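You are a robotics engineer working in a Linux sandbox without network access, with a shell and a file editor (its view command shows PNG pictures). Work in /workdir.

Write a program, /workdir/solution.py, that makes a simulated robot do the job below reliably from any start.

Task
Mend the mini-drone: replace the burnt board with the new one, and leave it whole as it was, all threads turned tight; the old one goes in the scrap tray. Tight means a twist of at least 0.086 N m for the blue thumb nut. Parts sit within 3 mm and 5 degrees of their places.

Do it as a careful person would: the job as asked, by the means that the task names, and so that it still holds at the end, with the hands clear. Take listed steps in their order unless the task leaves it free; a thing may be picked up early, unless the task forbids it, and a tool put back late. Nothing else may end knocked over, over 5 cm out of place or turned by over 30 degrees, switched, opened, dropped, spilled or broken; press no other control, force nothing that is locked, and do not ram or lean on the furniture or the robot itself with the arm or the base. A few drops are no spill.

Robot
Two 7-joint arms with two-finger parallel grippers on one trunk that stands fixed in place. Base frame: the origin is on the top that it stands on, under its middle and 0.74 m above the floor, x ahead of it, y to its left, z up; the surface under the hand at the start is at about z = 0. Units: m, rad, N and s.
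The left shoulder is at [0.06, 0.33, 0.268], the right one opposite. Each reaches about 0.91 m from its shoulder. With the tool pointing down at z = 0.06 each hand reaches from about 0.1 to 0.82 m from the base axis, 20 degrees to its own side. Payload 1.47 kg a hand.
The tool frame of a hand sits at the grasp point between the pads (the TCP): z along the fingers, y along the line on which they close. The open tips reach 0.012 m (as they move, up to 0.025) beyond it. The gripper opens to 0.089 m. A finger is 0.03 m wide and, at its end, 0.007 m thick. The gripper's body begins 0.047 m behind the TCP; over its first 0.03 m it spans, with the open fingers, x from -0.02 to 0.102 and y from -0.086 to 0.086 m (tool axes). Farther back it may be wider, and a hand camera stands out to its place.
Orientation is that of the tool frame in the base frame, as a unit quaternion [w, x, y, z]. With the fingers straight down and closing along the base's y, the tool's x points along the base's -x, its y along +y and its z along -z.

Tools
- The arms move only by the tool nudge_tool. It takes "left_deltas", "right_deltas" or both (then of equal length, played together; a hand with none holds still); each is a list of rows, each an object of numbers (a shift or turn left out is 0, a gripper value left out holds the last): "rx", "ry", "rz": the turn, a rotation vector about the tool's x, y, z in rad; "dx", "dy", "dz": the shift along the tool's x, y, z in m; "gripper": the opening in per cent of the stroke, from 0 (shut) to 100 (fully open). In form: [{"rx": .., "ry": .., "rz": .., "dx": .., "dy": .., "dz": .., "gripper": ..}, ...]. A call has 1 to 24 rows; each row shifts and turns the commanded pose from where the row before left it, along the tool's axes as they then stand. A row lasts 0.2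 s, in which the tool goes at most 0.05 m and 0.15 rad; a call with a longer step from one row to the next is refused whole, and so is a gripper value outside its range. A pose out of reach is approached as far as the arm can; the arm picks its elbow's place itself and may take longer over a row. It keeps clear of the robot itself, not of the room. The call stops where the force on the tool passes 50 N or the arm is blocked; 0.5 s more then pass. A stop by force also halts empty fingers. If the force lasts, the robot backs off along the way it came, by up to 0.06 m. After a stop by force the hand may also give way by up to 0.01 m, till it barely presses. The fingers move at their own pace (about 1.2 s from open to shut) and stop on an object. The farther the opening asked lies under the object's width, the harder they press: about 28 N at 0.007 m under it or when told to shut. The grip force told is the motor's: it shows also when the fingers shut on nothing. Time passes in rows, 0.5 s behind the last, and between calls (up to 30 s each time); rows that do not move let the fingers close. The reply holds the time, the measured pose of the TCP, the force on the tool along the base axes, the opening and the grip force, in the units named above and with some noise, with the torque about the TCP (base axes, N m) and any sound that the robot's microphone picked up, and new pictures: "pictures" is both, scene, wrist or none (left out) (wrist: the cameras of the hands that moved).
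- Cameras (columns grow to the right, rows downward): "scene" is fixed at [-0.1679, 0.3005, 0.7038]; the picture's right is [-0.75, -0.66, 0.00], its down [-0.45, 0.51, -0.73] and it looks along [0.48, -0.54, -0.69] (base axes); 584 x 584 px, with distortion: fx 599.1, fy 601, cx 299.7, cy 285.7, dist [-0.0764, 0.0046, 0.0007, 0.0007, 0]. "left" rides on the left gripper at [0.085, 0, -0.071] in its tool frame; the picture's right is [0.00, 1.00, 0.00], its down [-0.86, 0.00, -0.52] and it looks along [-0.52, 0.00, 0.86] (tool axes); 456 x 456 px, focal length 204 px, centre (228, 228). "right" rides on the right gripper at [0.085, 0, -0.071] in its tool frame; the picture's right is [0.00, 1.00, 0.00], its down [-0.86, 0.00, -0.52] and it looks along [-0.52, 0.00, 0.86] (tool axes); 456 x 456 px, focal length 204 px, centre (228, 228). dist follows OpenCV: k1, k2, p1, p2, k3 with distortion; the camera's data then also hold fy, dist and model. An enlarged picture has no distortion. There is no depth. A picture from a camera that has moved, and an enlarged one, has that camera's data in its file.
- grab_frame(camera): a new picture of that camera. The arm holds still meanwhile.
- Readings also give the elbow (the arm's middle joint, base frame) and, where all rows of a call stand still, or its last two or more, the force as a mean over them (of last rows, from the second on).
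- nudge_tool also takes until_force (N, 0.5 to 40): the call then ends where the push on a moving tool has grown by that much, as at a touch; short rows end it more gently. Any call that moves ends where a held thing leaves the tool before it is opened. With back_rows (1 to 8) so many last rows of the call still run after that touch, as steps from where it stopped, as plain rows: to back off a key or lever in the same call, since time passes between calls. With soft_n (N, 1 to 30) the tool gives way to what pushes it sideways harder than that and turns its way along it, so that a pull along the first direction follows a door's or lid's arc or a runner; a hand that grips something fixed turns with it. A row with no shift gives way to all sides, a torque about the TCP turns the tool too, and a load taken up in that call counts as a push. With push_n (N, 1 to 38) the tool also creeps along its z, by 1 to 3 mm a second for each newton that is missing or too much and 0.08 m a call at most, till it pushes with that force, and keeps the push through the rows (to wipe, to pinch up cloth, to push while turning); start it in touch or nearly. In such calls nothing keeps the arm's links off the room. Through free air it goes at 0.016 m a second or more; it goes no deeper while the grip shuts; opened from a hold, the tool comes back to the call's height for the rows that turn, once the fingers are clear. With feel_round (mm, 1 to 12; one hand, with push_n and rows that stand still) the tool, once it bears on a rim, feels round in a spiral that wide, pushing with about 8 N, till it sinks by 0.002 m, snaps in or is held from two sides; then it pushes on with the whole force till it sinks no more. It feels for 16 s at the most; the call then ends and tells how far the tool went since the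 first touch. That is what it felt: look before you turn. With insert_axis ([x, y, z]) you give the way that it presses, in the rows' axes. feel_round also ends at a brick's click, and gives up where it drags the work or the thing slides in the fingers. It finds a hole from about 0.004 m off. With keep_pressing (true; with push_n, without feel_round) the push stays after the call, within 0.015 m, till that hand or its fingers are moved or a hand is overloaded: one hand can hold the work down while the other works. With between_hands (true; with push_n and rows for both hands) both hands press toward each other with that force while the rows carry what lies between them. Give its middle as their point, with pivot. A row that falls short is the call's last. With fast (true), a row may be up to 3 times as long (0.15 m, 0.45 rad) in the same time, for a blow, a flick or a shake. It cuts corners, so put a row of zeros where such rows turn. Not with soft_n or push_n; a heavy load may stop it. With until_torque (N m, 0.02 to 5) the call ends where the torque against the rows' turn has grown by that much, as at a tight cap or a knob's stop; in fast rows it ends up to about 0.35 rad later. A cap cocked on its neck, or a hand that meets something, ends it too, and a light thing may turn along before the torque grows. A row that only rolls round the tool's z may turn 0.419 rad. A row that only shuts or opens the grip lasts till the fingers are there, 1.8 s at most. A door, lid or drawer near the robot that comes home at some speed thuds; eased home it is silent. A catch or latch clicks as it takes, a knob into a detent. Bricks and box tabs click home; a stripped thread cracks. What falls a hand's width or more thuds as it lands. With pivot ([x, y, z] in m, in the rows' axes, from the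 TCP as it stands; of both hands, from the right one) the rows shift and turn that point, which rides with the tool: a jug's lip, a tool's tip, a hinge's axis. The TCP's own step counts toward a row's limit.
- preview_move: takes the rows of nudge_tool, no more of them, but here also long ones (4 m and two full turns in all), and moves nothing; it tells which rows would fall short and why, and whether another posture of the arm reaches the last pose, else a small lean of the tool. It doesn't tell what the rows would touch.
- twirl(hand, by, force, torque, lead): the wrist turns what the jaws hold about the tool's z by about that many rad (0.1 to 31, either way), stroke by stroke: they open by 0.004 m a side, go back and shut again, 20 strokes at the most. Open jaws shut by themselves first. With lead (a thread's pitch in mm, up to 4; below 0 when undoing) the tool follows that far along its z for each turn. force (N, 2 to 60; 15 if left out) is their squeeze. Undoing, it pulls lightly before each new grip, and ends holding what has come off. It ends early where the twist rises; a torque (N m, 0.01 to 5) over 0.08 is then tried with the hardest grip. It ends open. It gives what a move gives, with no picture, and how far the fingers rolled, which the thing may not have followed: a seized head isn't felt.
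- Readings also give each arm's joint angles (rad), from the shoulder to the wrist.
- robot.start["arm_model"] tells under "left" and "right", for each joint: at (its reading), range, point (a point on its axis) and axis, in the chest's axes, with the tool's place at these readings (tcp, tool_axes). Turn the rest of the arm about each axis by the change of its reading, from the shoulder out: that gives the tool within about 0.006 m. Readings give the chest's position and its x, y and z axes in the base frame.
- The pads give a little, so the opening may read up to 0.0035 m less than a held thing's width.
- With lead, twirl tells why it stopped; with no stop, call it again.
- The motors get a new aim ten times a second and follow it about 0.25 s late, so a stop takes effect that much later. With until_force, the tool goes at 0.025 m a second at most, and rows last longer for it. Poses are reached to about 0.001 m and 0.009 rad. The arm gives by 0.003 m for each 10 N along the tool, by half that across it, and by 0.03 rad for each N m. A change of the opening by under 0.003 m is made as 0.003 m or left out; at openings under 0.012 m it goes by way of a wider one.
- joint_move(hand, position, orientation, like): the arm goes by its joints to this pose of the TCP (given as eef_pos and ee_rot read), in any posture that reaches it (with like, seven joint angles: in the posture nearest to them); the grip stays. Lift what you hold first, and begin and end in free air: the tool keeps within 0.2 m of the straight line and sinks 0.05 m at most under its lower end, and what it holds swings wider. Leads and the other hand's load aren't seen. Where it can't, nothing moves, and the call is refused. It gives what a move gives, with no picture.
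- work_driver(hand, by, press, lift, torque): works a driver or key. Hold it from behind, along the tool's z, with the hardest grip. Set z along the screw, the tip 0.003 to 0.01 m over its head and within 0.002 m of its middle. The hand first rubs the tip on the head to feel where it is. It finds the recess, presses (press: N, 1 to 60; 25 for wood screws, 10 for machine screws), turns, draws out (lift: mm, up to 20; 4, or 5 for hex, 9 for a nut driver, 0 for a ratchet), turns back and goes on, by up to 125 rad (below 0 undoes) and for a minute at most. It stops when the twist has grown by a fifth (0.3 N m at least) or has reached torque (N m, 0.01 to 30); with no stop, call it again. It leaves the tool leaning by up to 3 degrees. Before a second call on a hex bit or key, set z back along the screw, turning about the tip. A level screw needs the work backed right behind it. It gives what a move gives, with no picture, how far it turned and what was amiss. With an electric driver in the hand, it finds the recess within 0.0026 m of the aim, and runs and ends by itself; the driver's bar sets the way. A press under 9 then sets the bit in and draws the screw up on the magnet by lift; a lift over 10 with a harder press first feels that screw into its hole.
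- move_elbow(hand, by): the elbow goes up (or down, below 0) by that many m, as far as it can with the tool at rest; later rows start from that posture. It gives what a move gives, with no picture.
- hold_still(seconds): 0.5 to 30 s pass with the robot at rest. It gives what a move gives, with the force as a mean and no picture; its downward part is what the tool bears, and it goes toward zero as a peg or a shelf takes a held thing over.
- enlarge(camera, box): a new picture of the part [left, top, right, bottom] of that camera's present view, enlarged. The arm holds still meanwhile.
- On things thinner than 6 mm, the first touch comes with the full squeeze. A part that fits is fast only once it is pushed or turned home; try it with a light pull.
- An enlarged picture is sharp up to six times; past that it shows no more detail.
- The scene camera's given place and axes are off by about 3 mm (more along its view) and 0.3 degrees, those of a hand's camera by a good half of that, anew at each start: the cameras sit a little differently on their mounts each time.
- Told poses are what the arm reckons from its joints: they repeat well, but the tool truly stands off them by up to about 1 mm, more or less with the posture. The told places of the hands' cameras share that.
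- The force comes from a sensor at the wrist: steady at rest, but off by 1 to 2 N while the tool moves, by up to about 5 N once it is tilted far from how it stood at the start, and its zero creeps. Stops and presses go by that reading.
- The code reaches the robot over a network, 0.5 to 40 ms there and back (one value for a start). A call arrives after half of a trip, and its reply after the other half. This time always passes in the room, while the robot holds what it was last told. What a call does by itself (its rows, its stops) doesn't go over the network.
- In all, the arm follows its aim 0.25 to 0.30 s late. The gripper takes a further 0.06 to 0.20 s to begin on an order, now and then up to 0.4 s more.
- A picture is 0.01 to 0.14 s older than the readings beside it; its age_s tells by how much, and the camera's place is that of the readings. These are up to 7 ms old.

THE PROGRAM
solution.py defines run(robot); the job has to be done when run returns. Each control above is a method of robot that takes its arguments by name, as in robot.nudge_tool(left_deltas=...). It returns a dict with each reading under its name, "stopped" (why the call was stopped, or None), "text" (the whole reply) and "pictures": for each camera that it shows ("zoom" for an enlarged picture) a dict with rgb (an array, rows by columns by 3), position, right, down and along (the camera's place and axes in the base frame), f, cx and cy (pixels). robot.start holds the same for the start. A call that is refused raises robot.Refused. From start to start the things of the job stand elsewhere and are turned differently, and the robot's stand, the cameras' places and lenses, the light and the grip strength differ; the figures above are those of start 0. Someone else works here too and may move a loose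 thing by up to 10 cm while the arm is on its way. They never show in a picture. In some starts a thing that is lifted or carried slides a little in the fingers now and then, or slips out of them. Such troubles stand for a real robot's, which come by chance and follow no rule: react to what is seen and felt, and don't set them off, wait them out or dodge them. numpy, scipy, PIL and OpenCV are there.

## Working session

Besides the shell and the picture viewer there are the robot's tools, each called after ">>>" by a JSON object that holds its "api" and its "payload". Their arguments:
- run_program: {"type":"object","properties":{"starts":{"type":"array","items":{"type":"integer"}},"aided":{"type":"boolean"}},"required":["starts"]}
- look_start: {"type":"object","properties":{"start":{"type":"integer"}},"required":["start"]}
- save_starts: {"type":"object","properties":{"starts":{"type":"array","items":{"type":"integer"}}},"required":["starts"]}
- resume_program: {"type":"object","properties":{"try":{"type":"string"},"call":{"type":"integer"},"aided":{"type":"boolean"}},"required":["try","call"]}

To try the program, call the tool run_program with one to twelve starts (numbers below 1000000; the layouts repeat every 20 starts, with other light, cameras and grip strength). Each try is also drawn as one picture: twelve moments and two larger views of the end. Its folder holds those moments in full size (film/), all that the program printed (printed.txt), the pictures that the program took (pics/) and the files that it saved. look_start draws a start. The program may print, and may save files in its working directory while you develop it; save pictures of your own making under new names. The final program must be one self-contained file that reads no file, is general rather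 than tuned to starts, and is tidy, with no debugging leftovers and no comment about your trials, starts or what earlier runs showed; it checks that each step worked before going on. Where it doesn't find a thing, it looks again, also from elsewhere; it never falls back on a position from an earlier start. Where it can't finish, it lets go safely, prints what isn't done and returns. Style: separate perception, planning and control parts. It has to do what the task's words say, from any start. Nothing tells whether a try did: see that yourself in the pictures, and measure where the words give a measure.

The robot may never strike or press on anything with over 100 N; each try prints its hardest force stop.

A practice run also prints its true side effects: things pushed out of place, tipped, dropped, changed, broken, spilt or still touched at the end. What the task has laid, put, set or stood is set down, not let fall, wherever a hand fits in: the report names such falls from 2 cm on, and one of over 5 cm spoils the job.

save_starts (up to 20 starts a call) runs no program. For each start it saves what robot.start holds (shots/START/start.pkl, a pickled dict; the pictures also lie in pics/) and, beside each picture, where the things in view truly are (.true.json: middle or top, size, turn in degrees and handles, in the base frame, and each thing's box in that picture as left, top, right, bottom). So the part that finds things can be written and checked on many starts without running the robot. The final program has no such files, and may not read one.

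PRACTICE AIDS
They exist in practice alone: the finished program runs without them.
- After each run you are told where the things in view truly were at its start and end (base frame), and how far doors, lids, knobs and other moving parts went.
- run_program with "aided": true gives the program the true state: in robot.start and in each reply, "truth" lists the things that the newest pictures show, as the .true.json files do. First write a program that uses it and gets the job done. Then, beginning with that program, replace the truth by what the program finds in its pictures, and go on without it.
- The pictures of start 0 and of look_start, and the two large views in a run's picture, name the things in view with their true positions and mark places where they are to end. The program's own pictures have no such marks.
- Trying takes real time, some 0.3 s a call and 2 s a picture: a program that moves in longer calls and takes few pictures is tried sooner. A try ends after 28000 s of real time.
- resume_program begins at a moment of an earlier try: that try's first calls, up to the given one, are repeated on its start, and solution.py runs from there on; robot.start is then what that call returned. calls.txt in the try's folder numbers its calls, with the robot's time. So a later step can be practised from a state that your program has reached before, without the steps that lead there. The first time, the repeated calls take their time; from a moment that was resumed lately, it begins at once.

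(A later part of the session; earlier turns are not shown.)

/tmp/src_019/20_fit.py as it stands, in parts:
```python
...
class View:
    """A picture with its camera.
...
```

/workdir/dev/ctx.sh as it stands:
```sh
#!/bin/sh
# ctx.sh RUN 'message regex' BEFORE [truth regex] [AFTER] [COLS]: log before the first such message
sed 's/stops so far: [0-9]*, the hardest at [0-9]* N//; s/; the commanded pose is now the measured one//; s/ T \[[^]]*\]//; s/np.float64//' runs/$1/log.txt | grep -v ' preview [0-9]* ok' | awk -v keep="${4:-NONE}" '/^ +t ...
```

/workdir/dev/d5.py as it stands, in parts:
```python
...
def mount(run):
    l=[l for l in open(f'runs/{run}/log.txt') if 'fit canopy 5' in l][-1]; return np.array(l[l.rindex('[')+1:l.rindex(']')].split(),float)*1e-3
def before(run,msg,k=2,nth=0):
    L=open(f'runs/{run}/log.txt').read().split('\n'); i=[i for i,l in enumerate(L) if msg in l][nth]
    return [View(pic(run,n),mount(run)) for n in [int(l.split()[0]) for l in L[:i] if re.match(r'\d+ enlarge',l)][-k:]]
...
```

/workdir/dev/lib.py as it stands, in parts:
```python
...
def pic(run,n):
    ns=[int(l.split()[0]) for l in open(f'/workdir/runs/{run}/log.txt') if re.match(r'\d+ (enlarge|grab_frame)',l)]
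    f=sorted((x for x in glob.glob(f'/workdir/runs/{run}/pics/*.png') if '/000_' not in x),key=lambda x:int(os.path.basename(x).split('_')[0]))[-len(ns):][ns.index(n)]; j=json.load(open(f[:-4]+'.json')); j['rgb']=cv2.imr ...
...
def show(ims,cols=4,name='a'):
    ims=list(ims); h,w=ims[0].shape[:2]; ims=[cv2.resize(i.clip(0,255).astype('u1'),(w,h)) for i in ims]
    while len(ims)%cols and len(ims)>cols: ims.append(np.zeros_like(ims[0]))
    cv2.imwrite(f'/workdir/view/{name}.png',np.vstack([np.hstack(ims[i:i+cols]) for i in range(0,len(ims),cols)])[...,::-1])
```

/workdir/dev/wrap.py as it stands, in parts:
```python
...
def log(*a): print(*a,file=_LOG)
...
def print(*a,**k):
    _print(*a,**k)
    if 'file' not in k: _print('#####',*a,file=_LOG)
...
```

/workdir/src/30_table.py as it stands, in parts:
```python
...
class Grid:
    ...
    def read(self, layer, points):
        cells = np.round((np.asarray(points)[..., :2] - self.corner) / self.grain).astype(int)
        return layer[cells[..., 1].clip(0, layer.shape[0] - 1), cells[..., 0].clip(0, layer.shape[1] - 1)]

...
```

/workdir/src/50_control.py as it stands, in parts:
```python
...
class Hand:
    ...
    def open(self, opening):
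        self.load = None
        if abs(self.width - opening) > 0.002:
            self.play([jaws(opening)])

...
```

>>> {"api": "run_program", "payload": {"starts": [20,21,22,23,24,25,26,27,28,29,30,31]}}

```text
start 20: the program ran to its end; ended at 835 s after 518 calls; force stops 0; side effects: none; picture: runs/025_start20/film.png
truly, at the start (base frame, m): ducted frame middle [0.204, -0.113, 0.03], turned -78.0 degrees; new board middle [0.353, -0.087, 0.005], turned 112.0 degrees; drone canopy middle [0.205, -0.113, 0.043], turned -78.0 degrees; blue thumb nut middle [0.174, -0.119, 0.059], turned -78.0 degrees; blue thumb nut middle [0.235, -0.106, 0.059], turned -78.0 degrees; burnt board middle [0.205, -0.113, 0.038], turned -78.0 degrees; scrap tray top [0.23, -0.3, 0.004], turned -93.0 degrees; mini-drone leaflet middle [0.525, -0.149, 0.133], turned -94.0 degrees; scrap tray middle [0.23, -0.3, 0.011], turned -93.0 degrees; spares pad middle [0.23, 0.06, 0.004], turned -86.0 degrees; lithium cell middle [0.381, 0.193, 0.041], turned -90.0 degrees; lithium cell middle [0.329, 0.193, 0.041], turned -90.0 degrees; lithium cell middle [0.381, 0.245, 0.041], turned -90.0 degrees; lithium cell middle [0.329, 0.245, 0.041], turned -90.0 degrees; red socket cap middle [0.243, 0.21, 0.014], turned -90.0 degrees
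truly, at the end (base frame, m): ducted frame middle [0.209, -0.11, 0.03], turned -76.0 degrees; new board middle [0.21, -0.11, 0.038], turned -76.0 degrees; drone canopy middle [0.21, -0.11, 0.043], turned -76.0 degrees; blue thumb nut middle [0.18, -0.117, 0.059], turned -38.0 degrees; blue thumb nut middle [0.24, -0.103, 0.059], turned 7.0 degrees; burnt board middle [0.23, -0.3, 0.009], turned -93.0 degrees; scrap tray top [0.23, -0.3, 0.004], turned -93.0 degrees; spares pad middle [0.23, 0.06, 0.004], turned -86.0 degrees; scrap tray middle [0.23, -0.3, 0.011], turned -93.0 degrees; mini-drone leaflet middle [0.525, -0.149, 0.133], turned -94.0 degrees; lithium cell middle [0.329, 0.193, 0.041], turned -90.0 degrees; red socket cap middle [0.243, 0.21, 0.014], turned -90.0 degrees; lithium cell middle [0.381, 0.193, 0.041], turned -90.0 degrees; brass thumb nut middle [0.187, 0.21, 0.012], turned 90.0 degrees; lithium cell middle [0.329, 0.245, 0.041], turned -90.0 degrees; small parts board middle [0.215, 0.245, 0.01], turned -90.0 degrees
done: look over the table
done: take off the first nut
done: take off the second nut
done: take off the canopy
done: scrap the burnt board
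done: put on the new board
done: put on the canopy
done: put on the first nut
done: put on the second nut
done: tighten the first nut
done: tighten the second nut
done: inspect the drone
calls 518 wall 2057

start 21: the program ran to its end; ended at 850 s after 525 calls; force stops 0; side effects: none; picture: runs/025_start21/film.png
truly, at the start (base frame, m): ducted frame middle [0.184, -0.179, 0.03], turned -92.0 degrees; new board middle [0.264, 0.024, 0.01], turned 142.0 degrees; drone canopy middle [0.185, -0.179, 0.043], turned -92.0 degrees; blue thumb nut middle [0.154, -0.177, 0.059], turned -92.0 degrees; blue thumb nut middle [0.216, -0.18, 0.059], turned -92.0 degrees; burnt board middle [0.185, -0.179, 0.038], turned -92.0 degrees; scrap tray top [0.23, -0.35, 0.004], turned -93.0 degrees; mini-drone leaflet middle [0.543, -0.164, 0.133], turned -89.0 degrees; scrap tray middle [0.23, -0.35, 0.011], turned -93.0 degrees; spares pad middle [0.312, -0.004, 0.004], turned -108.0 degrees; lithium cell middle [0.381, 0.143, 0.041], turned -90.0 degrees; lithium cell middle [0.329, 0.143, 0.041], turned -90.0 degrees; lithium cell middle [0.381, 0.195, 0.041], turned -90.0 degrees; lithium cell middle [0.329, 0.195, 0.041], turned -90.0 degrees; cell stand middle [0.355, 0.195, 0.009], turned -90.0 degrees; lithium cell middle [0.381, 0.247, 0.041], turned -90.0 degrees
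truly, at the end (base frame, m): ducted frame middle [0.187, -0.178, 0.03], turned -89.0 degrees; new board middle [0.188, -0.178, 0.038], turned -89.0 degrees; drone canopy middle [0.188, -0.178, 0.043], turned -89.0 degrees; blue thumb nut middle [0.157, -0.179, 0.059], turned -50.0 degrees; blue thumb nut middle [0.219, -0.177, 0.059], turned -41.0 degrees; burnt board middle [0.228, -0.355, 0.009], turned -93.0 degrees; scrap tray top [0.23, -0.35, 0.004], turned -93.0 degrees; scrap tray middle [0.23, -0.35, 0.011], turned -93.0 degrees; spares pad middle [0.312, -0.004, 0.004], turned -108.0 degrees; mini-drone leaflet middle [0.543, -0.164, 0.133], turned -89.0 degrees; lithium cell middle [0.329, 0.143, 0.041], turned -90.0 degrees; red socket cap middle [0.243, 0.16, 0.014], turned -90.0 degrees; brass thumb nut middle [0.187, 0.16, 0.012], turned 90.0 degrees; lithium cell middle [0.381, 0.143, 0.041], turned -90.0 degrees; lithium cell middle [0.329, 0.195, 0.041], turned -90.0 degrees; small parts board middle [0.215, 0.195, 0.01], turned -90.0 degrees
done: look over the table
done: take off the first nut
done: take off the second nut
done: take off the canopy
done: scrap the burnt board
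done: put on the new board
done: put on the canopy
done: put on the first nut
done: put on the second nut
done: tighten the first nut
done: tighten the second nut
done: inspect the drone
calls 525 wall 2215

start 22: the program ran to its end; ended at 816 s after 507 calls; force stops 0; side effects: none; picture: runs/025_start22/film.png
truly, at the start (base frame, m): ducted frame middle [0.352, -0.105, 0.03], turned -82.0 degrees; new board middle [0.176, -0.166, 0.005], turned 26.0 degrees; drone canopy middle [0.353, -0.105, 0.043], turned -82.0 degrees; blue thumb nut middle [0.322, -0.109, 0.059], turned -82.0 degrees; blue thumb nut middle [0.384, -0.1, 0.059], turned -82.0 degrees; burnt board middle [0.353, -0.105, 0.038], turned -82.0 degrees; scrap tray top [0.23, -0.3, 0.004], turned -93.0 degrees; lithium cell middle [0.381, 0.193, 0.041], turned -90.0 degrees; mini-drone leaflet middle [0.569, -0.115, 0.133], turned -90.0 degrees; lithium cell middle [0.329, 0.193, 0.041], turned -90.0 degrees; lithium cell middle [0.381, 0.245, 0.041], turned -90.0 degrees; spares pad middle [0.23, 0.06, 0.004], turned -86.0 degrees; lithium cell middle [0.329, 0.245, 0.041], turned -90.0 degrees; scrap tray middle [0.23, -0.3, 0.011], turned -93.0 degrees; cell stand middle [0.355, 0.245, 0.009], turned -90.0 degrees; red socket cap middle [0.243, 0.21, 0.014], turned -90.0 degrees
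truly, at the end (base frame, m): ducted frame middle [0.353, -0.105, 0.03], turned -80.0 degrees; new board middle [0.353, -0.105, 0.038], turned -80.0 degrees; drone canopy middle [0.354, -0.105, 0.043], turned -80.0 degrees; blue thumb nut middle [0.323, -0.11, 0.059], turned -15.0 degrees; blue thumb nut middle [0.384, -0.1, 0.059], turned -16.0 degrees; burnt board middle [0.23, -0.3, 0.009], turned -93.0 degrees; scrap tray top [0.23, -0.3, 0.004], turned -93.0 degrees; mini-drone leaflet middle [0.569, -0.115, 0.133], turned -90.0 degrees; spares pad middle [0.23, 0.06, 0.004], turned -86.0 degrees; scrap tray middle [0.23, -0.3, 0.011], turned -93.0 degrees; lithium cell middle [0.381, 0.193, 0.041], turned -90.0 degrees; lithium cell middle [0.329, 0.193, 0.041], turned -90.0 degrees; lithium cell middle [0.381, 0.245, 0.041], turned -90.0 degrees; lithium cell middle [0.329, 0.245, 0.041], turned -90.0 degrees; red socket cap middle [0.243, 0.21, 0.014], turned -90.0 degrees; cell stand middle [0.355, 0.245, 0.009], turned -90.0 degrees
done: look over the table
done: take off the first nut
done: take off the second nut
done: take off the canopy
done: scrap the burnt board
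done: put on the new board
done: put on the canopy
done: put on the first nut
done: put on the second nut
done: tighten the first nut
done: tighten the second nut
done: inspect the drone
calls 507 wall 2098

start 23: the program ran to its end; ended at 932 s after 594 calls; force stops 0; side effects: none; picture: runs/025_start23/film.png
truly, at the start (base frame, m): ducted frame middle [0.237, -0.117, 0.03], turned -91.0 degrees; new board middle [0.202, 0.12, 0.013], turned 38.0 degrees; drone canopy middle [0.238, -0.117, 0.043], turned -91.0 degrees; blue thumb nut middle [0.207, -0.117, 0.059], turned -91.0 degrees; blue thumb nut middle [0.269, -0.118, 0.059], turned -91.0 degrees; burnt board middle [0.238, -0.117, 0.038], turned -91.0 degrees; scrap tray top [0.23, -0.3, 0.004], turned -93.0 degrees; lithium cell middle [0.381, 0.193, 0.041], turned -90.0 degrees; mini-drone leaflet middle [0.509, -0.22, 0.133], turned -77.0 degrees; lithium cell middle [0.329, 0.193, 0.041], turned -90.0 degrees; lithium cell middle [0.381, 0.245, 0.041], turned -90.0 degrees; lithium cell middle [0.329, 0.245, 0.041], turned -90.0 degrees; cell stand middle [0.355, 0.245, 0.009], turned -90.0 degrees; spares pad middle [0.217, 0.087, 0.004], turned -103.0 degrees; lithium cell middle [0.381, 0.297, 0.041], turned -90.0 degrees; scrap tray middle [0.23, -0.3, 0.011], turned -93.0 degrees
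truly, at the end (base frame, m): ducted frame middle [0.235, -0.12, 0.03], turned -87.0 degrees; new board middle [0.236, -0.12, 0.038], turned -87.0 degrees; drone canopy middle [0.236, -0.12, 0.043], turned -87.0 degrees; blue thumb nut middle [0.205, -0.122, 0.059], turned -128.0 degrees; blue thumb nut middle [0.267, -0.119, 0.059], turned -67.0 degrees; burnt board middle [0.229, -0.301, 0.009], turned -93.0 degrees; scrap tray top [0.23, -0.3, 0.004], turned -93.0 degrees; scrap tray middle [0.23, -0.3, 0.011], turned -93.0 degrees; mini-drone leaflet middle [0.509, -0.22, 0.133], turned -77.0 degrees; spares pad middle [0.217, 0.087, 0.004], turned -103.0 degrees; lithium cell middle [0.329, 0.193, 0.041], turned -90.0 degrees; lithium cell middle [0.381, 0.193, 0.041], turned -90.0 degrees; red socket cap middle [0.243, 0.21, 0.014], turned -90.0 degrees; brass thumb nut middle [0.187, 0.21, 0.012], turned 90.0 degrees; lithium cell middle [0.329, 0.245, 0.041], turned -90.0 degrees; lithium cell middle [0.381, 0.245, 0.041], turned -90.0 degrees
done: look over the table
done: take off the first nut
done: take off the second nut
done: take off the canopy
done: scrap the burnt board
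done: put on the new board
done: put on the canopy
put on the first nut: the first nut has shifted in the fingers
put on the first nut: the first nut has shifted in the fingers
done: put on the first nut
done: put on the second nut
done: tighten the first nut
done: tighten the second nut
done: inspect the drone
calls 594 wall 2202

start 24: the program ran to its end; ended at 1041 s after 654 calls; force stops 0; side effects: none; picture: runs/025_start24/film.png
truly, at the start (base frame, m): ducted frame middle [0.188, -0.147, 0.03], turned -90.0 degrees; new board middle [0.074, 0.039, 0.011], turned -17.0 degrees; drone canopy middle [0.189, -0.147, 0.043], turned -90.0 degrees; blue thumb nut middle [0.158, -0.147, 0.059], turned -90.0 degrees; blue thumb nut middle [0.22, -0.147, 0.059], turned -90.0 degrees; burnt board middle [0.189, -0.147, 0.038], turned -90.0 degrees; scrap tray top [0.18, -0.35, 0.004], turned -93.0 degrees; mini-drone leaflet middle [0.461, -0.208, 0.133], turned -93.0 degrees; scrap tray middle [0.18, -0.35, 0.011], turned -93.0 degrees; lithium cell middle [0.331, 0.143, 0.041], turned -90.0 degrees; lithium cell middle [0.279, 0.143, 0.041], turned -90.0 degrees; lithium cell middle [0.331, 0.195, 0.041], turned -90.0 degrees; lithium cell middle [0.279, 0.195, 0.041], turned -90.0 degrees; cell stand middle [0.305, 0.195, 0.009], turned -90.0 degrees; lithium cell middle [0.331, 0.247, 0.041], turned -90.0 degrees; red socket cap middle [0.193, 0.16, 0.014], turned -90.0 degrees
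truly, at the end (base frame, m): ducted frame middle [0.187, -0.146, 0.03], turned -86.0 degrees; new board middle [0.188, -0.145, 0.038], turned -86.0 degrees; drone canopy middle [0.188, -0.146, 0.043], turned -86.0 degrees; blue thumb nut middle [0.157, -0.148, 0.059], turned -32.0 degrees; blue thumb nut middle [0.219, -0.143, 0.059], turned -44.0 degrees; burnt board middle [0.199, -0.351, 0.009], turned -93.0 degrees; scrap tray top [0.18, -0.35, 0.004], turned -93.0 degrees; mini-drone leaflet middle [0.461, -0.208, 0.133], turned -93.0 degrees; scrap tray middle [0.18, -0.35, 0.011], turned -93.0 degrees; spares pad middle [0.121, 0.048, 0.004], turned -89.0 degrees; lithium cell middle [0.279, 0.143, 0.041], turned -90.0 degrees; lithium cell middle [0.331, 0.143, 0.041], turned -90.0 degrees; red socket cap middle [0.193, 0.16, 0.014], turned -90.0 degrees; brass thumb nut middle [0.137, 0.16, 0.012], turned 90.0 degrees; lithium cell middle [0.279, 0.195, 0.041], turned -90.0 degrees; lithium cell middle [0.331, 0.195, 0.041], turned -90.0 degrees
done: look over the table
done: take off the first nut
done: take off the second nut
done: take off the canopy
done: scrap the burnt board
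put on the new board: the new board isn't in view
put on the new board: the new board isn't in view
done: put on the new board
done: put on the canopy
done: put on the first nut
done: put on the second nut
done: tighten the first nut
done: tighten the second nut
done: inspect the drone
calls 654 wall 2415

start 25: the program ran to its end; ended at 1114 s after 725 calls; force stops 0; side effects: none; picture: runs/025_start25/film.png
truly, at the start (base frame, m): ducted frame middle [0.211, -0.162, 0.03], turned -98.0 degrees; new board middle [0.458, -0.169, 0.005], turned -76.0 degrees; drone canopy middle [0.212, -0.162, 0.043], turned -98.0 degrees; blue thumb nut middle [0.181, -0.158, 0.059], turned -98.0 degrees; blue thumb nut middle [0.243, -0.166, 0.059], turned -98.0 degrees; burnt board middle [0.212, -0.162, 0.038], turned -98.0 degrees; scrap tray top [0.28, -0.35, 0.004], turned -93.0 degrees; mini-drone leaflet middle [0.61, -0.151, 0.133], turned -89.0 degrees; lithium cell middle [0.431, 0.143, 0.041], turned -90.0 degrees; lithium cell middle [0.379, 0.143, 0.041], turned -90.0 degrees; lithium cell middle [0.431, 0.195, 0.041], turned -90.0 degrees; lithium cell middle [0.379, 0.195, 0.041], turned -90.0 degrees; scrap tray middle [0.28, -0.35, 0.011], turned -93.0 degrees; spares pad middle [0.28, 0.01, 0.004], turned -86.0 degrees; cell stand middle [0.405, 0.195, 0.009], turned -90.0 degrees; lithium cell middle [0.431, 0.247, 0.041], turned -90.0 degrees
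truly, at the end (base frame, m): ducted frame middle [0.213, -0.163, 0.03], turned -94.0 degrees; new board middle [0.214, -0.163, 0.038], turned -94.0 degrees; drone canopy middle [0.214, -0.162, 0.043], turned -94.0 degrees; blue thumb nut middle [0.183, -0.161, 0.059], turned 34.0 degrees; blue thumb nut middle [0.245, -0.165, 0.059], turned -49.0 degrees; burnt board middle [0.282, -0.33, 0.009], turned 177.0 degrees; scrap tray top [0.28, -0.35, 0.004], turned -93.0 degrees; spares pad middle [0.28, 0.01, 0.004], turned -86.0 degrees; scrap tray middle [0.28, -0.35, 0.011], turned -93.0 degrees; lithium cell middle [0.379, 0.143, 0.041], turned -90.0 degrees; brass thumb nut middle [0.237, 0.16, 0.012], turned 90.0 degrees; mini-drone leaflet middle [0.61, -0.151, 0.133], turned -89.0 degrees; red socket cap middle [0.293, 0.16, 0.014], turned -90.0 degrees; lithium cell middle [0.431, 0.143, 0.041], turned -90.0 degrees; small parts board middle [0.265, 0.195, 0.01], turned -90.0 degrees; lithium cell middle [0.379, 0.195, 0.041], turned -90.0 degrees
done: look over the table
done: take off the first nut
done: take off the second nut
done: take off the canopy
done: scrap the burnt board
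put on the new board: the fingers missed the new board
put on the new board: the new board slipped out of the fingers
done: put on the new board
done: put on the canopy
done: put on the first nut
put on the second nut: the second nut has shifted in the fingers
put on the second nut: the second nut has shifted in the fingers
put on the second nut: the second nut has shifted in the fingers
put on the second nut: the second nut has shifted in the fingers
done: put on the second nut
done: tighten the first nut
done: tighten the second nut
done: inspect the drone
calls 725 wall 2585

start 26: the program ran to its end; ended at 787 s after 495 calls; force stops 0; side effects: none; picture: runs/025_start26/film.png
truly, at the start (base frame, m): ducted frame middle [0.236, -0.102, 0.03], turned -89.0 degrees; new board middle [0.374, -0.105, 0.005], turned 124.0 degrees; drone canopy middle [0.237, -0.102, 0.043], turned -89.0 degrees; blue thumb nut middle [0.206, -0.103, 0.059], turned -89.0 degrees; blue thumb nut middle [0.268, -0.102, 0.059], turned -89.0 degrees; burnt board middle [0.237, -0.102, 0.038], turned -89.0 degrees; scrap tray top [0.23, -0.3, 0.004], turned -93.0 degrees; mini-drone leaflet middle [0.548, -0.091, 0.133], turned -86.0 degrees; scrap tray middle [0.23, -0.3, 0.011], turned -93.0 degrees; spares pad middle [0.23, 0.06, 0.004], turned -86.0 degrees; lithium cell middle [0.381, 0.193, 0.041], turned -90.0 degrees; lithium cell middle [0.329, 0.193, 0.041], turned -90.0 degrees; lithium cell middle [0.381, 0.245, 0.041], turned -90.0 degrees; lithium cell middle [0.329, 0.245, 0.041], turned -90.0 degrees; red socket cap middle [0.243, 0.21, 0.014], turned -90.0 degrees; cell stand middle [0.355, 0.245, 0.009], turned -90.0 degrees
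truly, at the end (base frame, m): ducted frame middle [0.235, -0.104, 0.03], turned -82.0 degrees; new board middle [0.237, -0.104, 0.038], turned -82.0 degrees; drone canopy middle [0.237, -0.104, 0.043], turned -82.0 degrees; blue thumb nut middle [0.206, -0.108, 0.059], turned -5.0 degrees; blue thumb nut middle [0.267, -0.099, 0.059], turned -53.0 degrees; burnt board middle [0.227, -0.3, 0.009], turned -93.0 degrees; scrap tray top [0.23, -0.3, 0.004], turned -93.0 degrees; spares pad middle [0.23, 0.06, 0.004], turned -86.0 degrees; scrap tray middle [0.23, -0.3, 0.011], turned -93.0 degrees; mini-drone leaflet middle [0.548, -0.091, 0.133], turned -86.0 degrees; lithium cell middle [0.329, 0.193, 0.041], turned -90.0 degrees; lithium cell middle [0.381, 0.193, 0.041], turned -90.0 degrees; red socket cap middle [0.243, 0.21, 0.014], turned -90.0 degrees; brass thumb nut middle [0.187, 0.21, 0.012], turned 90.0 degrees; lithium cell middle [0.329, 0.245, 0.041], turned -90.0 degrees; lithium cell middle [0.381, 0.245, 0.041], turned -90.0 degrees
done: look over the table
done: take off the first nut
done: take off the second nut
done: take off the canopy
done: scrap the burnt board
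done: put on the new board
done: put on the canopy
done: put on the first nut
done: put on the second nut
done: tighten the first nut
done: tighten the second nut
done: inspect the drone
calls 495 wall 1953

start 27: the program ran to its end; ended at 851 s after 522 calls; force stops 0; side effects: none; picture: runs/025_start27/film.png
truly, at the start (base frame, m): ducted frame middle [0.267, -0.113, 0.03], turned -101.0 degrees; new board middle [0.399, 0.062, 0.005], turned 116.0 degrees; drone canopy middle [0.268, -0.113, 0.043], turned -101.0 degrees; blue thumb nut middle [0.237, -0.107, 0.059], turned -101.0 degrees; blue thumb nut middle [0.298, -0.119, 0.059], turned -101.0 degrees; burnt board middle [0.268, -0.113, 0.038], turned -101.0 degrees; scrap tray top [0.28, -0.3, 0.004], turned -93.0 degrees; mini-drone leaflet middle [0.568, -0.152, 0.133], turned -82.0 degrees; lithium cell middle [0.431, 0.193, 0.041], turned -90.0 degrees; spares pad middle [0.28, 0.06, 0.004], turned -86.0 degrees; lithium cell middle [0.379, 0.193, 0.041], turned -90.0 degrees; lithium cell middle [0.431, 0.245, 0.041], turned -90.0 degrees; cell stand middle [0.405, 0.245, 0.009], turned -90.0 degrees; scrap tray middle [0.28, -0.3, 0.011], turned -93.0 degrees; small parts board middle [0.265, 0.245, 0.01], turned -90.0 degrees
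truly, at the end (base frame, m): ducted frame middle [0.267, -0.114, 0.03], turned -99.0 degrees; new board middle [0.268, -0.114, 0.038], turned -99.0 degrees; drone canopy middle [0.268, -0.114, 0.043], turned -99.0 degrees; blue thumb nut middle [0.237, -0.11, 0.059], turned 62.0 degrees; blue thumb nut middle [0.299, -0.119, 0.059], turned -53.0 degrees; burnt board middle [0.28, -0.301, 0.009], turned 177.0 degrees; scrap tray top [0.28, -0.3, 0.004], turned -93.0 degrees; scrap tray middle [0.28, -0.3, 0.011], turned -93.0 degrees; spares pad middle [0.28, 0.06, 0.004], turned -86.0 degrees; mini-drone leaflet middle [0.568, -0.152, 0.133], turned -82.0 degrees; lithium cell middle [0.379, 0.193, 0.041], turned -90.0 degrees; lithium cell middle [0.431, 0.193, 0.041], turned -90.0 degrees; red socket cap middle [0.293, 0.21, 0.014], turned -90.0 degrees; brass thumb nut middle [0.237, 0.21, 0.012], turned 90.0 degrees; lithium cell middle [0.379, 0.245, 0.041], turned -90.0 degrees; small parts board middle [0.265, 0.245, 0.01], turned -90.0 degrees
done: look over the table
done: take off the first nut
done: take off the second nut
done: take off the canopy
done: scrap the burnt board
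done: put on the new board
done: put on the canopy
done: put on the first nut
put on the second nut: the fingers missed the second nut
done: put on the second nut
done: tighten the first nut
done: tighten the second nut
done: inspect the drone
calls 522 wall 2215

start 28: the program ran to its end; ended at 822 s after 508 calls; force stops 0; side effects: none; picture: runs/025_start28/film.png
truly, at the start (base frame, m): ducted frame middle [0.288, -0.127, 0.03], turned -93.0 degrees; new board middle [0.148, 0.02, 0.013], turned -42.0 degrees; drone canopy middle [0.289, -0.127, 0.043], turned -93.0 degrees; blue thumb nut middle [0.258, -0.126, 0.059], turned -93.0 degrees; blue thumb nut middle [0.32, -0.129, 0.059], turned -93.0 degrees; burnt board middle [0.289, -0.127, 0.038], turned -93.0 degrees; scrap tray top [0.23, -0.3, 0.004], turned -93.0 degrees; mini-drone leaflet middle [0.564, -0.056, 0.133], turned -91.0 degrees; lithium cell middle [0.381, 0.193, 0.041], turned -90.0 degrees; lithium cell middle [0.329, 0.193, 0.041], turned -90.0 degrees; lithium cell middle [0.381, 0.245, 0.041], turned -90.0 degrees; lithium cell middle [0.329, 0.245, 0.041], turned -90.0 degrees; scrap tray middle [0.23, -0.3, 0.011], turned -93.0 degrees; cell stand middle [0.355, 0.245, 0.009], turned -90.0 degrees; lithium cell middle [0.381, 0.297, 0.041], turned -90.0 degrees; spares pad middle [0.167, 0.046, 0.004], turned -93.0 degrees
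truly, at the end (base frame, m): ducted frame middle [0.292, -0.127, 0.03], turned -88.0 degrees; new board middle [0.293, -0.127, 0.038], turned -88.0 degrees; drone canopy middle [0.293, -0.127, 0.043], turned -88.0 degrees; blue thumb nut middle [0.262, -0.128, 0.059], turned 30.0 degrees; blue thumb nut middle [0.324, -0.126, 0.059], turned -70.0 degrees; burnt board middle [0.23, -0.3, 0.009], turned -93.0 degrees; scrap tray top [0.23, -0.3, 0.004], turned -93.0 degrees; mini-drone leaflet middle [0.564, -0.056, 0.133], turned -91.0 degrees; scrap tray middle [0.23, -0.3, 0.011], turned -93.0 degrees; spares pad middle [0.167, 0.046, 0.004], turned -93.0 degrees; lithium cell middle [0.329, 0.193, 0.041], turned -90.0 degrees; lithium cell middle [0.381, 0.193, 0.041], turned -90.0 degrees; red socket cap middle [0.243, 0.21, 0.014], turned -90.0 degrees; lithium cell middle [0.329, 0.245, 0.041], turned -90.0 degrees; lithium cell middle [0.381, 0.245, 0.041], turned -90.0 degrees; brass thumb nut middle [0.187, 0.21, 0.012], turned 90.0 degrees
done: look over the table
done: take off the first nut
done: take off the second nut
done: take off the canopy
done: scrap the burnt board
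done: put on the new board
done: put on the canopy
done: put on the first nut
done: put on the second nut
done: tighten the first nut
done: tighten the second nut
done: inspect the drone
calls 508 wall 2093

start 29: the program ran to its end; ended at 908 s after 569 calls; force stops 0; side effects: none; picture: runs/025_start29/film.png
truly, at the start (base frame, m): ducted frame middle [0.207, -0.162, 0.03], turned -80.0 degrees; new board middle [0.249, -0.001, 0.011], turned -155.0 degrees; drone canopy middle [0.208, -0.162, 0.043], turned -80.0 degrees; blue thumb nut middle [0.177, -0.167, 0.059], turned -80.0 degrees; blue thumb nut middle [0.238, -0.157, 0.059], turned -80.0 degrees; burnt board middle [0.208, -0.162, 0.038], turned -80.0 degrees; scrap tray top [0.28, -0.35, 0.004], turned -93.0 degrees; scrap tray middle [0.28, -0.35, 0.011], turned -93.0 degrees; mini-drone leaflet middle [0.531, -0.173, 0.133], turned -99.0 degrees; spares pad middle [0.29, 0.023, 0.004], turned -68.0 degrees; lithium cell middle [0.379, 0.143, 0.041], turned -90.0 degrees; lithium cell middle [0.431, 0.143, 0.041], turned -90.0 degrees; lithium cell middle [0.379, 0.195, 0.041], turned -90.0 degrees; lithium cell middle [0.431, 0.195, 0.041], turned -90.0 degrees; red socket cap middle [0.293, 0.16, 0.014], turned -90.0 degrees; cell stand middle [0.405, 0.195, 0.009], turned -90.0 degrees
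truly, at the end (base frame, m): ducted frame middle [0.207, -0.166, 0.03], turned -74.0 degrees; new board middle [0.208, -0.166, 0.038], turned -74.0 degrees; drone canopy middle [0.208, -0.165, 0.043], turned -74.0 degrees; blue thumb nut middle [0.178, -0.174, 0.059], turned -29.0 degrees; blue thumb nut middle [0.238, -0.157, 0.059], turned -76.0 degrees; burnt board middle [0.281, -0.331, 0.009], turned 177.0 degrees; scrap tray top [0.28, -0.35, 0.004], turned -93.0 degrees; spares pad middle [0.29, 0.023, 0.004], turned -68.0 degrees; scrap tray middle [0.28, -0.35, 0.011], turned -93.0 degrees; mini-drone leaflet middle [0.531, -0.173, 0.133], turned -99.0 degrees; lithium cell middle [0.379, 0.143, 0.041], turned -90.0 degrees; brass thumb nut middle [0.237, 0.16, 0.012], turned 90.0 degrees; red socket cap middle [0.293, 0.16, 0.014], turned -90.0 degrees; lithium cell middle [0.431, 0.143, 0.041], turned -90.0 degrees; small parts board middle [0.265, 0.195, 0.01], turned -90.0 degrees; lithium cell middle [0.379, 0.195, 0.041], turned -90.0 degrees
done: look over the table
done: take off the first nut
done: take off the second nut
done: take off the canopy
done: scrap the burnt board
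done: put on the new board
done: put on the canopy
done: put on the first nut
put on the second nut: the fingers missed the second nut
done: put on the second nut
done: tighten the first nut
done: tighten the second nut
done: inspect the drone
calls 569 wall 2198

start 30: the program ran to its end; ended at 916 s after 563 calls; force stops 0; side effects: none; picture: runs/025_start30/film.png
truly, at the start (base frame, m): ducted frame middle [0.244, -0.125, 0.03], turned -84.0 degrees; new board middle [0.104, 0.06, 0.005], turned 97.0 degrees; drone canopy middle [0.245, -0.125, 0.043], turned -84.0 degrees; blue thumb nut middle [0.214, -0.128, 0.059], turned -84.0 degrees; blue thumb nut middle [0.276, -0.121, 0.059], turned -84.0 degrees; burnt board middle [0.245, -0.125, 0.038], turned -84.0 degrees; scrap tray top [0.23, -0.3, 0.004], turned -93.0 degrees; mini-drone leaflet middle [0.541, -0.186, 0.133], turned -87.0 degrees; lithium cell middle [0.381, 0.193, 0.041], turned -90.0 degrees; lithium cell middle [0.329, 0.193, 0.041], turned -90.0 degrees; spares pad middle [0.23, 0.06, 0.004], turned -86.0 degrees; scrap tray middle [0.23, -0.3, 0.011], turned -93.0 degrees; cell stand middle [0.355, 0.245, 0.009], turned -90.0 degrees; small parts board middle [0.215, 0.245, 0.01], turned -90.0 degrees
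truly, at the end (base frame, m): ducted frame middle [0.244, -0.124, 0.03], turned -82.0 degrees; new board middle [0.246, -0.124, 0.038], turned -82.0 degrees; drone canopy middle [0.246, -0.124, 0.043], turned -82.0 degrees; blue thumb nut middle [0.215, -0.128, 0.059], turned -46.0 degrees; blue thumb nut middle [0.276, -0.12, 0.059], turned -25.0 degrees; burnt board middle [0.228, -0.3, 0.009], turned -93.0 degrees; scrap tray top [0.23, -0.3, 0.004], turned -93.0 degrees; scrap tray middle [0.23, -0.3, 0.011], turned -93.0 degrees; spares pad middle [0.23, 0.06, 0.004], turned -86.0 degrees; mini-drone leaflet middle [0.541, -0.186, 0.133], turned -87.0 degrees; lithium cell middle [0.329, 0.193, 0.041], turned -90.0 degrees; lithium cell middle [0.381, 0.193, 0.041], turned -90.0 degrees; red socket cap middle [0.243, 0.21, 0.014], turned -90.0 degrees; brass thumb nut middle [0.187, 0.21, 0.012], turned 90.0 degrees; lithium cell middle [0.329, 0.245, 0.041], turned -90.0 degrees; lithium cell middle [0.381, 0.245, 0.041], turned -90.0 degrees
look over the table: the pictures of the canopy don't agree
look over the table: the pictures of the canopy don't agree
look over the table: the pictures of the canopy don't agree
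done: look over the table
done: take off the first nut
done: take off the second nut
done: take off the canopy
done: scrap the burnt board
done: put on the new board
done: put on the canopy
done: put on the first nut
done: put on the second nut
done: tighten the first nut
done: tighten the second nut
done: inspect the drone
calls 563 wall 2218

start 31: the program ran to its end; ended at 883 s after 553 calls; force stops 0; side effects: none; picture: runs/025_start31/film.png
truly, at the start (base frame, m): ducted frame middle [0.267, -0.115, 0.03], turned -98.0 degrees; new board middle [0.139, 0.111, 0.011], turned 121.0 degrees; drone canopy middle [0.268, -0.115, 0.043], turned -98.0 degrees; blue thumb nut middle [0.237, -0.111, 0.059], turned -98.0 degrees; blue thumb nut middle [0.299, -0.12, 0.059], turned -98.0 degrees; burnt board middle [0.268, -0.115, 0.038], turned -98.0 degrees; scrap tray top [0.23, -0.3, 0.004], turned -93.0 degrees; mini-drone leaflet middle [0.55, -0.087, 0.133], turned -93.0 degrees; scrap tray middle [0.23, -0.3, 0.011], turned -93.0 degrees; lithium cell middle [0.381, 0.193, 0.041], turned -90.0 degrees; lithium cell middle [0.329, 0.193, 0.041], turned -90.0 degrees; lithium cell middle [0.381, 0.245, 0.041], turned -90.0 degrees; lithium cell middle [0.329, 0.245, 0.041], turned -90.0 degrees; cell stand middle [0.355, 0.245, 0.009], turned -90.0 degrees; spares pad middle [0.192, 0.098, 0.004], turned -72.0 degrees; lithium cell middle [0.381, 0.297, 0.041], turned -90.0 degrees
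truly, at the end (base frame, m): ducted frame middle [0.268, -0.115, 0.03], turned -95.0 degrees; new board middle [0.269, -0.115, 0.038], turned -95.0 degrees; drone canopy middle [0.269, -0.115, 0.043], turned -95.0 degrees; blue thumb nut middle [0.238, -0.112, 0.059], turned 85.0 degrees; blue thumb nut middle [0.3, -0.117, 0.059], turned -100.0 degrees; burnt board middle [0.23, -0.3, 0.009], turned -93.0 degrees; scrap tray top [0.23, -0.3, 0.004], turned -93.0 degrees; mini-drone leaflet middle [0.55, -0.087, 0.133], turned -93.0 degrees; scrap tray middle [0.23, -0.3, 0.011], turned -93.0 degrees; spares pad middle [0.192, 0.098, 0.004], turned -72.0 degrees; lithium cell middle [0.329, 0.193, 0.041], turned -90.0 degrees; lithium cell middle [0.381, 0.193, 0.041], turned -90.0 degrees; red socket cap middle [0.243, 0.21, 0.014], turned -90.0 degrees; brass thumb nut middle [0.187, 0.21, 0.012], turned 90.0 degrees; lithium cell middle [0.329, 0.245, 0.041], turned -90.0 degrees; lithium cell middle [0.381, 0.245, 0.041], turned -90.0 degrees
done: look over the table
done: take off the first nut
done: take off the second nut
done: take off the canopy
done: scrap the burnt board
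done: put on the new board
put on the canopy: the fingers met something by the canopy
done: put on the canopy
done: put on the first nut
put on the second nut: the second nut has shifted in the fingers
done: put on the second nut
done: tighten the first nut
done: tighten the second nut
done: inspect the drone
calls 553 wall 2170
```

```bash
cd /workdir; echo "== 30"; grep -n "fit canopy\|#####" runs/025_start30/log.txt | awk '/done: look/{print; exit} {print}' | grep "canopy 5\|#####\|canopy 2" | cut -c1-190; echo "== 23"; dev/ctx.sh 025_start23 'has shifted' 42 NONE 0 170
```

```text
== 30
21:    fit canopy 2 from [241.2 -124.5 33.0] y-175.4 t0.0 to [240.0 -124.7 26.4] y-173.5 t0.0 0.95 
46:    fit canopy 5 from [244.9 -124.4 33.0] y-173.4 t0.0 to [247.6 -122.5 33.0] y-173.3 t0.0 0.41 [-2.3867 -4.3604 -7.5518 -2.386  -0.2718 -0.9754]
47:##### look over the table: the pictures of the canopy don't agree
67:    fit canopy 2 from [240.9 -124.0 33.0] y-173.5 t0.0 to [240.0 -124.9 26.7] y-173.5 t0.0 0.95 
92:    fit canopy 5 from [244.9 -124.6 33.0] y-173.5 t0.0 to [247.5 -122.5 33.0] y-173.5 t0.0 0.41 [-1.9266 -4.316  -7.5594 -1.9597 -1.2943  0.4765]
93:##### look over the table: the pictures of the canopy don't agree
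122:    fit canopy 2 from [241.0 -123.8 33.0] y-173.5 t0.0 to [239.9 -124.8 25.9] y-173.5 t0.0 0.91 
147:    fit canopy 5 from [244.8 -124.5 33.0] y-173.5 t0.0 to [247.5 -122.2 33.0] y-173.6 t0.0 0.41 [-2.1798 -4.0652 -8.1624 -1.6727 -1.9414  2.5085]
148:##### look over the table: the pictures of the canopy don't agree
168:    fit canopy 2 from [241.0 -124.8 33.0] y-171.7 t0.0 to [240.1 -124.8 26.1] y-173.5 t0.0 0.92 
193:    fit canopy 5 from [245.0 -124.4 33.0] y-173.5 t0.0 to [245.0 -124.5 33.0] y-173.6 t0.0 0.95 [-0.9747 -1.8504 -8.327  -5.226   2.9182  3.759 ]
194:##### done: look over the table
== 23
    fit thumb nut 2 from [303.4 30.0 6.0] y180.0 t90.0 to [303.7 29.5 6.5] y-176.4 t108.7 0.36 
    fit thumb nut 2 from [307.6 31.8 6.0] y-135.0 t90.0 to [307.9 30.9 6.8] y-116.7 t106.9 0.51 
    fit thumb nut 2 from [309.4 36.0 6.0] y-164.6 t90.0 to [309.7 36.2 7.1] y6.1 t110.7 0.38 
    fit thumb nut 2 from [307.6 40.3 6.0] y135.0 t90.0 to [309.0 39.3 9.8] y111.1 t109.9 0.4 
    fit thumb nut 2 from [303.4 42.0 6.0] y180.0 t90.0 to [304.0 41.1 6.9] y-178.7 t72.5 0.41 
    fit thumb nut 2 from [299.1 40.3 6.0] y-135.0 t90.0 to [299.9 39.5 6.8] y-157.3 t73.1 0.42 
    fit thumb nut 2 from [297.4 36.0 6.0] y-140.4 t90.0 to [298.0 35.7 7.0] y174.0 t72.8 0.4 
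    fit thumb nut 2 from [299.1 31.8 6.0] y135.0 t90.0 to [299.4 30.5 9.6] y118.8 t110.4 0.38 
296 nudge 6   t=466.6 [0.304, 0.0356, 0.0831] q7 0.094 w 0.0257 F [-0.07, -0.07, -0.84] 
    go [-0.3, 0.7, 0.6, -0.1, 0.2, 0.2]
297 enlarge {'camera': 'left', 'box': [190, 184, 266, 260]}
    fit thumb nut 1 from [304.3 34.9 0.0] y-179.6 t0.0 to [304.2 34.6 -0.0] y-179.6 t0.0 0.87 
298 nudge 6   t=468.4 [0.3042, 0.0346, 0.0412] q7 0.124 w 0.0257 F [-0.11, -0.02, -0.77] 
    go [-0.0, -0.0, 0.1, -0.0, -0.0, 0.0]
299 nudge 10  {'until_force': 3.0} t=470.9 [0.3043, 0.0342, 0.0265] q7 0.136 w 0.0257 F [0.1, -0.3, -0.5] 
    held_as [-0.4066  0.     26.4996] 0.1
300 nudge 1 [0]  t=472.1 [0.3044, 0.0341, 0.0266] q7 0.136 w 0.0155 F [-0.13, 0.11, -0.37] 
301 enlarge {'camera': 'left', 'box': [189, 233, 265, 309]}
    fit thumb nut 1 from [303.7 34.7 -0.2] y135.3 t0.0 to [303.4 34.7 -0.3] y135.3 t1.7 0.53 
    fit thumb nut 1 from [303.7 34.7 -4.2] y135.3 t0.0 to [303.1 35.0 -0.7] y135.3 t1.9 0.55 
    fit thumb nut 1 from [303.7 34.6 -8.2] y135.3 t0.0 to [303.9 34.5 -10.3] y135.3 t1.2 0.07 
    check_grip (0.0, array([-0.4066,  0.    , 26.4996]), (0.1))
302 nudge 6   t=473.9 [0.304, 0.0342, 0.0671] q7 0.106 w 0.0155 F [0.1, 0.0, -0.9] 
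303 enlarge {'camera': 'left', 'box': [189, 233, 265, 309]}
    fit thumb nut 1 from [303.1 34.5 40.7] y135.3 t1.7 to [302.5 35.2 40.1] y135.3 t3.3 0.46 
    fit thumb nut 1 from [303.1 34.5 36.7] y135.3 t1.7 to [302.2 35.6 39.7] y135.3 t4.3 0.5 
    fit thumb nut 1 from [303.1 34.5 32.7] y135.3 t1.7 to [302.1 34.8 34.2] y135.3 t2.4 0.19 
    check_grip (0.26, array([-0.4066,  0.    , 26.4996]), (0.1))
305 nudge 14   t=477.4 [0.2169, -0.0625, 0.1528] q7 -0.089 E [0.069, 0.294, 0.563] w 0.0155 F [-0.3, 0.0, -0.78] 
    go [-0.4, 0.2, 0.1, -0.1, 0.0, 0.0]
306 enlarge {'camera': 'left', 'box': [148, 60, 306, 218]}
    fit canopy 1 from [235.2 -118.6 32.7] y-177.8 t0.0 to [235.8 -120.0 32.7] y-177.6 t0.0 0.95 
    fit canopy 1 from [235.8 -120.0 32.7] y-177.6 t0.0 to [235.8 -120.0 32.7] y-177.6 t0.0 0.88 
    fit canopy 1 from [235.8 -120.0 32.7] y-177.6 t0.0 to [235.8 -120.0 32.7] y-177.6 t0.0 0.88 
    fit canopy 1 from [235.8 -120.0 33.0] y-177.6 t0.0 to [235.8 -120.0 33.0] y-177.6 t0.0 0.92 
307 nudge 10   t=480.0 [0.2042, -0.1219, 0.0954] q7 0.079 w 0.0155 F [-0.15, -0.08, -0.78] 
    go [-0.7, -0.2, -0.1, -0.2, -0.0, -0.0]
308 enlarge {'camera': 'left', 'box': [189, 233, 265, 309]}
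    fit thumb nut 1 from [203.5 -121.1 68.8] y107.7 t1.9 to [203.3 -120.3 68.4] y107.7 t4.2 0.42 
    fit thumb nut 1 from [203.5 -121.1 64.8] y107.7 t1.9 to [203.3 -120.1 68.2] y107.7 t4.4 0.42 
    fit thumb nut 1 from [203.5 -121.1 60.8] y107.7 t1.9 to [202.9 -120.5 62.4] y107.7 t2.5 0.1 
    check_grip (inf, array([-0.4066,  0.    , 26.4996]), (0.1))
##### put on the first nut: the first nut has shifted in the fingers
```

```bash
cd /workdir; for r in runs/02[15]_start*; do echo -n "$r: "; python - "$r" <<'EOF'
import sys,re,numpy as np
L=open(sys.argv[1]+'/log.txt').read().split('\n'); out={}
for i,l in enumerate(L):
    if l.strip().startswith('check_grip'):
        f=[x for x in L[i-3:i] if ' fit ' in x]
        if len(f)==3:
            out.setdefault(f[0].split()[1],[]).append(max(float(x.split()[-1]) for x in f))
print({k:(min(v),round(float(np.median(v)),2)) for k,v in out.items()}, [l[l.rindex('['):] for l in L if 'fit canopy 5' in l][-1])
EOF
done | cut -c1-200
cat > dev/d9.py <<'EOF'
exec(open('dev/d5.py').read().split("if __name__")[0])
ims=[]
for run,ns in (('025_start23',(301,308)),):
    for n in ns: ims.append(View(pic(run,n),mount(run)).rgb)
for run in ('025_start25','025_start31'):
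    ims+= [v.rgb for v in before(run,'has shifted',1)]
show(ims,4)
EOF
python dev/d9.py
```

```text
runs/021_start0: {'thumb': (0.49, 0.52), 'canopy': (0.82, 0.83), 'board': (0.58, 0.76)} [-0.6289  1.1901  0.0909 -1.6153 -0.3377 -1.8498]
runs/021_start1: {'thumb': (0.44, 0.49), 'canopy': (0.7, 0.88), 'board': (0.56, 0.64)} [1.7634 1.2837 1.4709 0.8421 0.4164 4.2108]
runs/021_start10: {'thumb': (0.44, 0.5), 'canopy': (0.78, 0.84), 'board': (0.5, 0.63)} [ 1.642  -0.1734 -1.0711 -1.0299 -2.6943 -2.1921]
runs/021_start12: {'thumb': (0.48, 0.56), 'canopy': (0.71, 0.81), 'board': (0.48, 0.75)} [ 0.6507  1.0508 -1.3481  0.7517  1.7448 -0.0653]
runs/021_start14: {'thumb': (0.46, 0.49), 'canopy': (0.85, 0.89), 'board': (0.57, 0.68)} [ 1.1058 -1.0903  0.5909 -0.8991  2.7951 -0.6639]
runs/021_start16: {'thumb': (0.48, 0.52), 'canopy': (0.88, 0.88), 'board': (0.58, 0.77)} [ 0.6921 -0.404   1.274  -0.5099 -2.7502 -1.8626]
runs/021_start17: {'thumb': (0.45, 0.53), 'canopy': (0.85, 0.88), 'board': (0.55, 0.69)} [-0.9243 -0.0965  0.6722  2.5705 -1.4995  3.9805]
runs/021_start18: {'thumb': (0.43, 0.51), 'canopy': (0.89, 0.91), 'board': (0.52, 0.7)} [-0.1939  1.6379 -2.8354  0.9539 -4.0133  1.6432]
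runs/021_start2: {'thumb': (0.46, 0.51), 'canopy': (0.88, 0.89), 'board': (0.55, 0.78)} [ 0.3026 -1.6251 -1.5075  3.7403 -2.6689 -4.4991]
runs/021_start3: {'thumb': (0.4, 0.51), 'canopy': (0.76, 0.9), 'board': (0.59, 0.75)} [ 0.0941 -1.6983 -1.0315 -1.5093  4.1126 -2.0417]
runs/021_start4: {'thumb': (0.44, 0.52), 'canopy': (0.7, 0.84), 'board': (0.26, 0.58)} [ 0.1589  0.1379 -1.1733 -1.4697  5.636  -1.1261]
runs/021_start9: {'thumb': (0.46, 0.53), 'canopy': (0.67, 0.88), 'board': (0.26, 0.57)} [ 0.8026  0.0411 -0.3648  3.5027  2.4032 -2.2023]
runs/025_start20: {'thumb': (0.43, 0.51), 'canopy': (0.75, 0.87), 'board': (0.6, 0.76)} [-1.2203  1.1695 -0.281  -3.6763  0.5331  0.1178]
runs/025_start21: {'thumb': (0.44, 0.51), 'canopy': (0.81, 0.92), 'board': (0.53, 0.71)} [ 0.3222 -1.07    3.0715 -0.3423  1.0462 -2.5102]
runs/025_start22: {'thumb': (0.4, 0.53), 'canopy': (0.82, 0.88), 'board': (0.51, 0.74)} [ 0.3331 -0.913   5.7799  0.8305 -3.7258  5.5939]
runs/025_start23: {'thumb': (0.42, 0.51), 'canopy': (0.88, 0.96), 'board': (0.57, 0.74)} [-2.0923  0.9075 -0.065   0.6895 -0.2499 -3.2916]
runs/025_start24: {'thumb': (0.44, 0.53), 'canopy': (0.87, 0.9), 'board': (0.24, 0.58)} [-1.3057  0.7625  3.2978 -2.8818 -2.9032  3.2383]
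runs/025_start25: {'thumb': (0.42, 0.48), 'canopy': (0.5, 0.89), 'board': (0.55, 0.67)} [-1.3983  0.4023 -1.1742  0.9161 -5.239  -5.6694]
runs/025_start26: {'thumb': (0.42, 0.51), 'canopy': (0.86, 0.89), 'board': (0.54, 0.73)} [ 0.9439  1.8859 -0.7182 -1.5283 -0.1844 -1.1897]
runs/025_start27: {'thumb': (0.47, 0.55), 'canopy': (0.79, 0.87), 'board': (0.49, 0.64)} [-1.9247  1.0241  0.9632 -4.4227  2.2086 -4.5243]
runs/025_start28: {'thumb': (0.51, 0.53), 'canopy': (0.67, 0.86), 'board': (0.48, 0.64)} [ 0.7184 -1.6069 -1.6213 -6.8698  0.2034 -1.3017]
runs/025_start29: {'thumb': (0.42, 0.53), 'canopy': (0.79, 0.84), 'board': (0.3, 0.64)} [-0.6962 -0.9907 -2.7508 -3.8215 -3.1652  2.9261]
runs/025_start30: {'thumb': (0.48, 0.51), 'canopy': (0.87, 0.9), 'board': (0.54, 0.73)} [-0.9747 -1.8504 -8.327  -5.226   2.9182  3.759 ]
runs/025_start31: {'thumb': (0.43, 0.51), 'canopy': (0.87, 0.92), 'board': (0.54, 0.6)} [ 0.6004 -1.3047  0.832  -0.7361  0.6883  4.3131]
```

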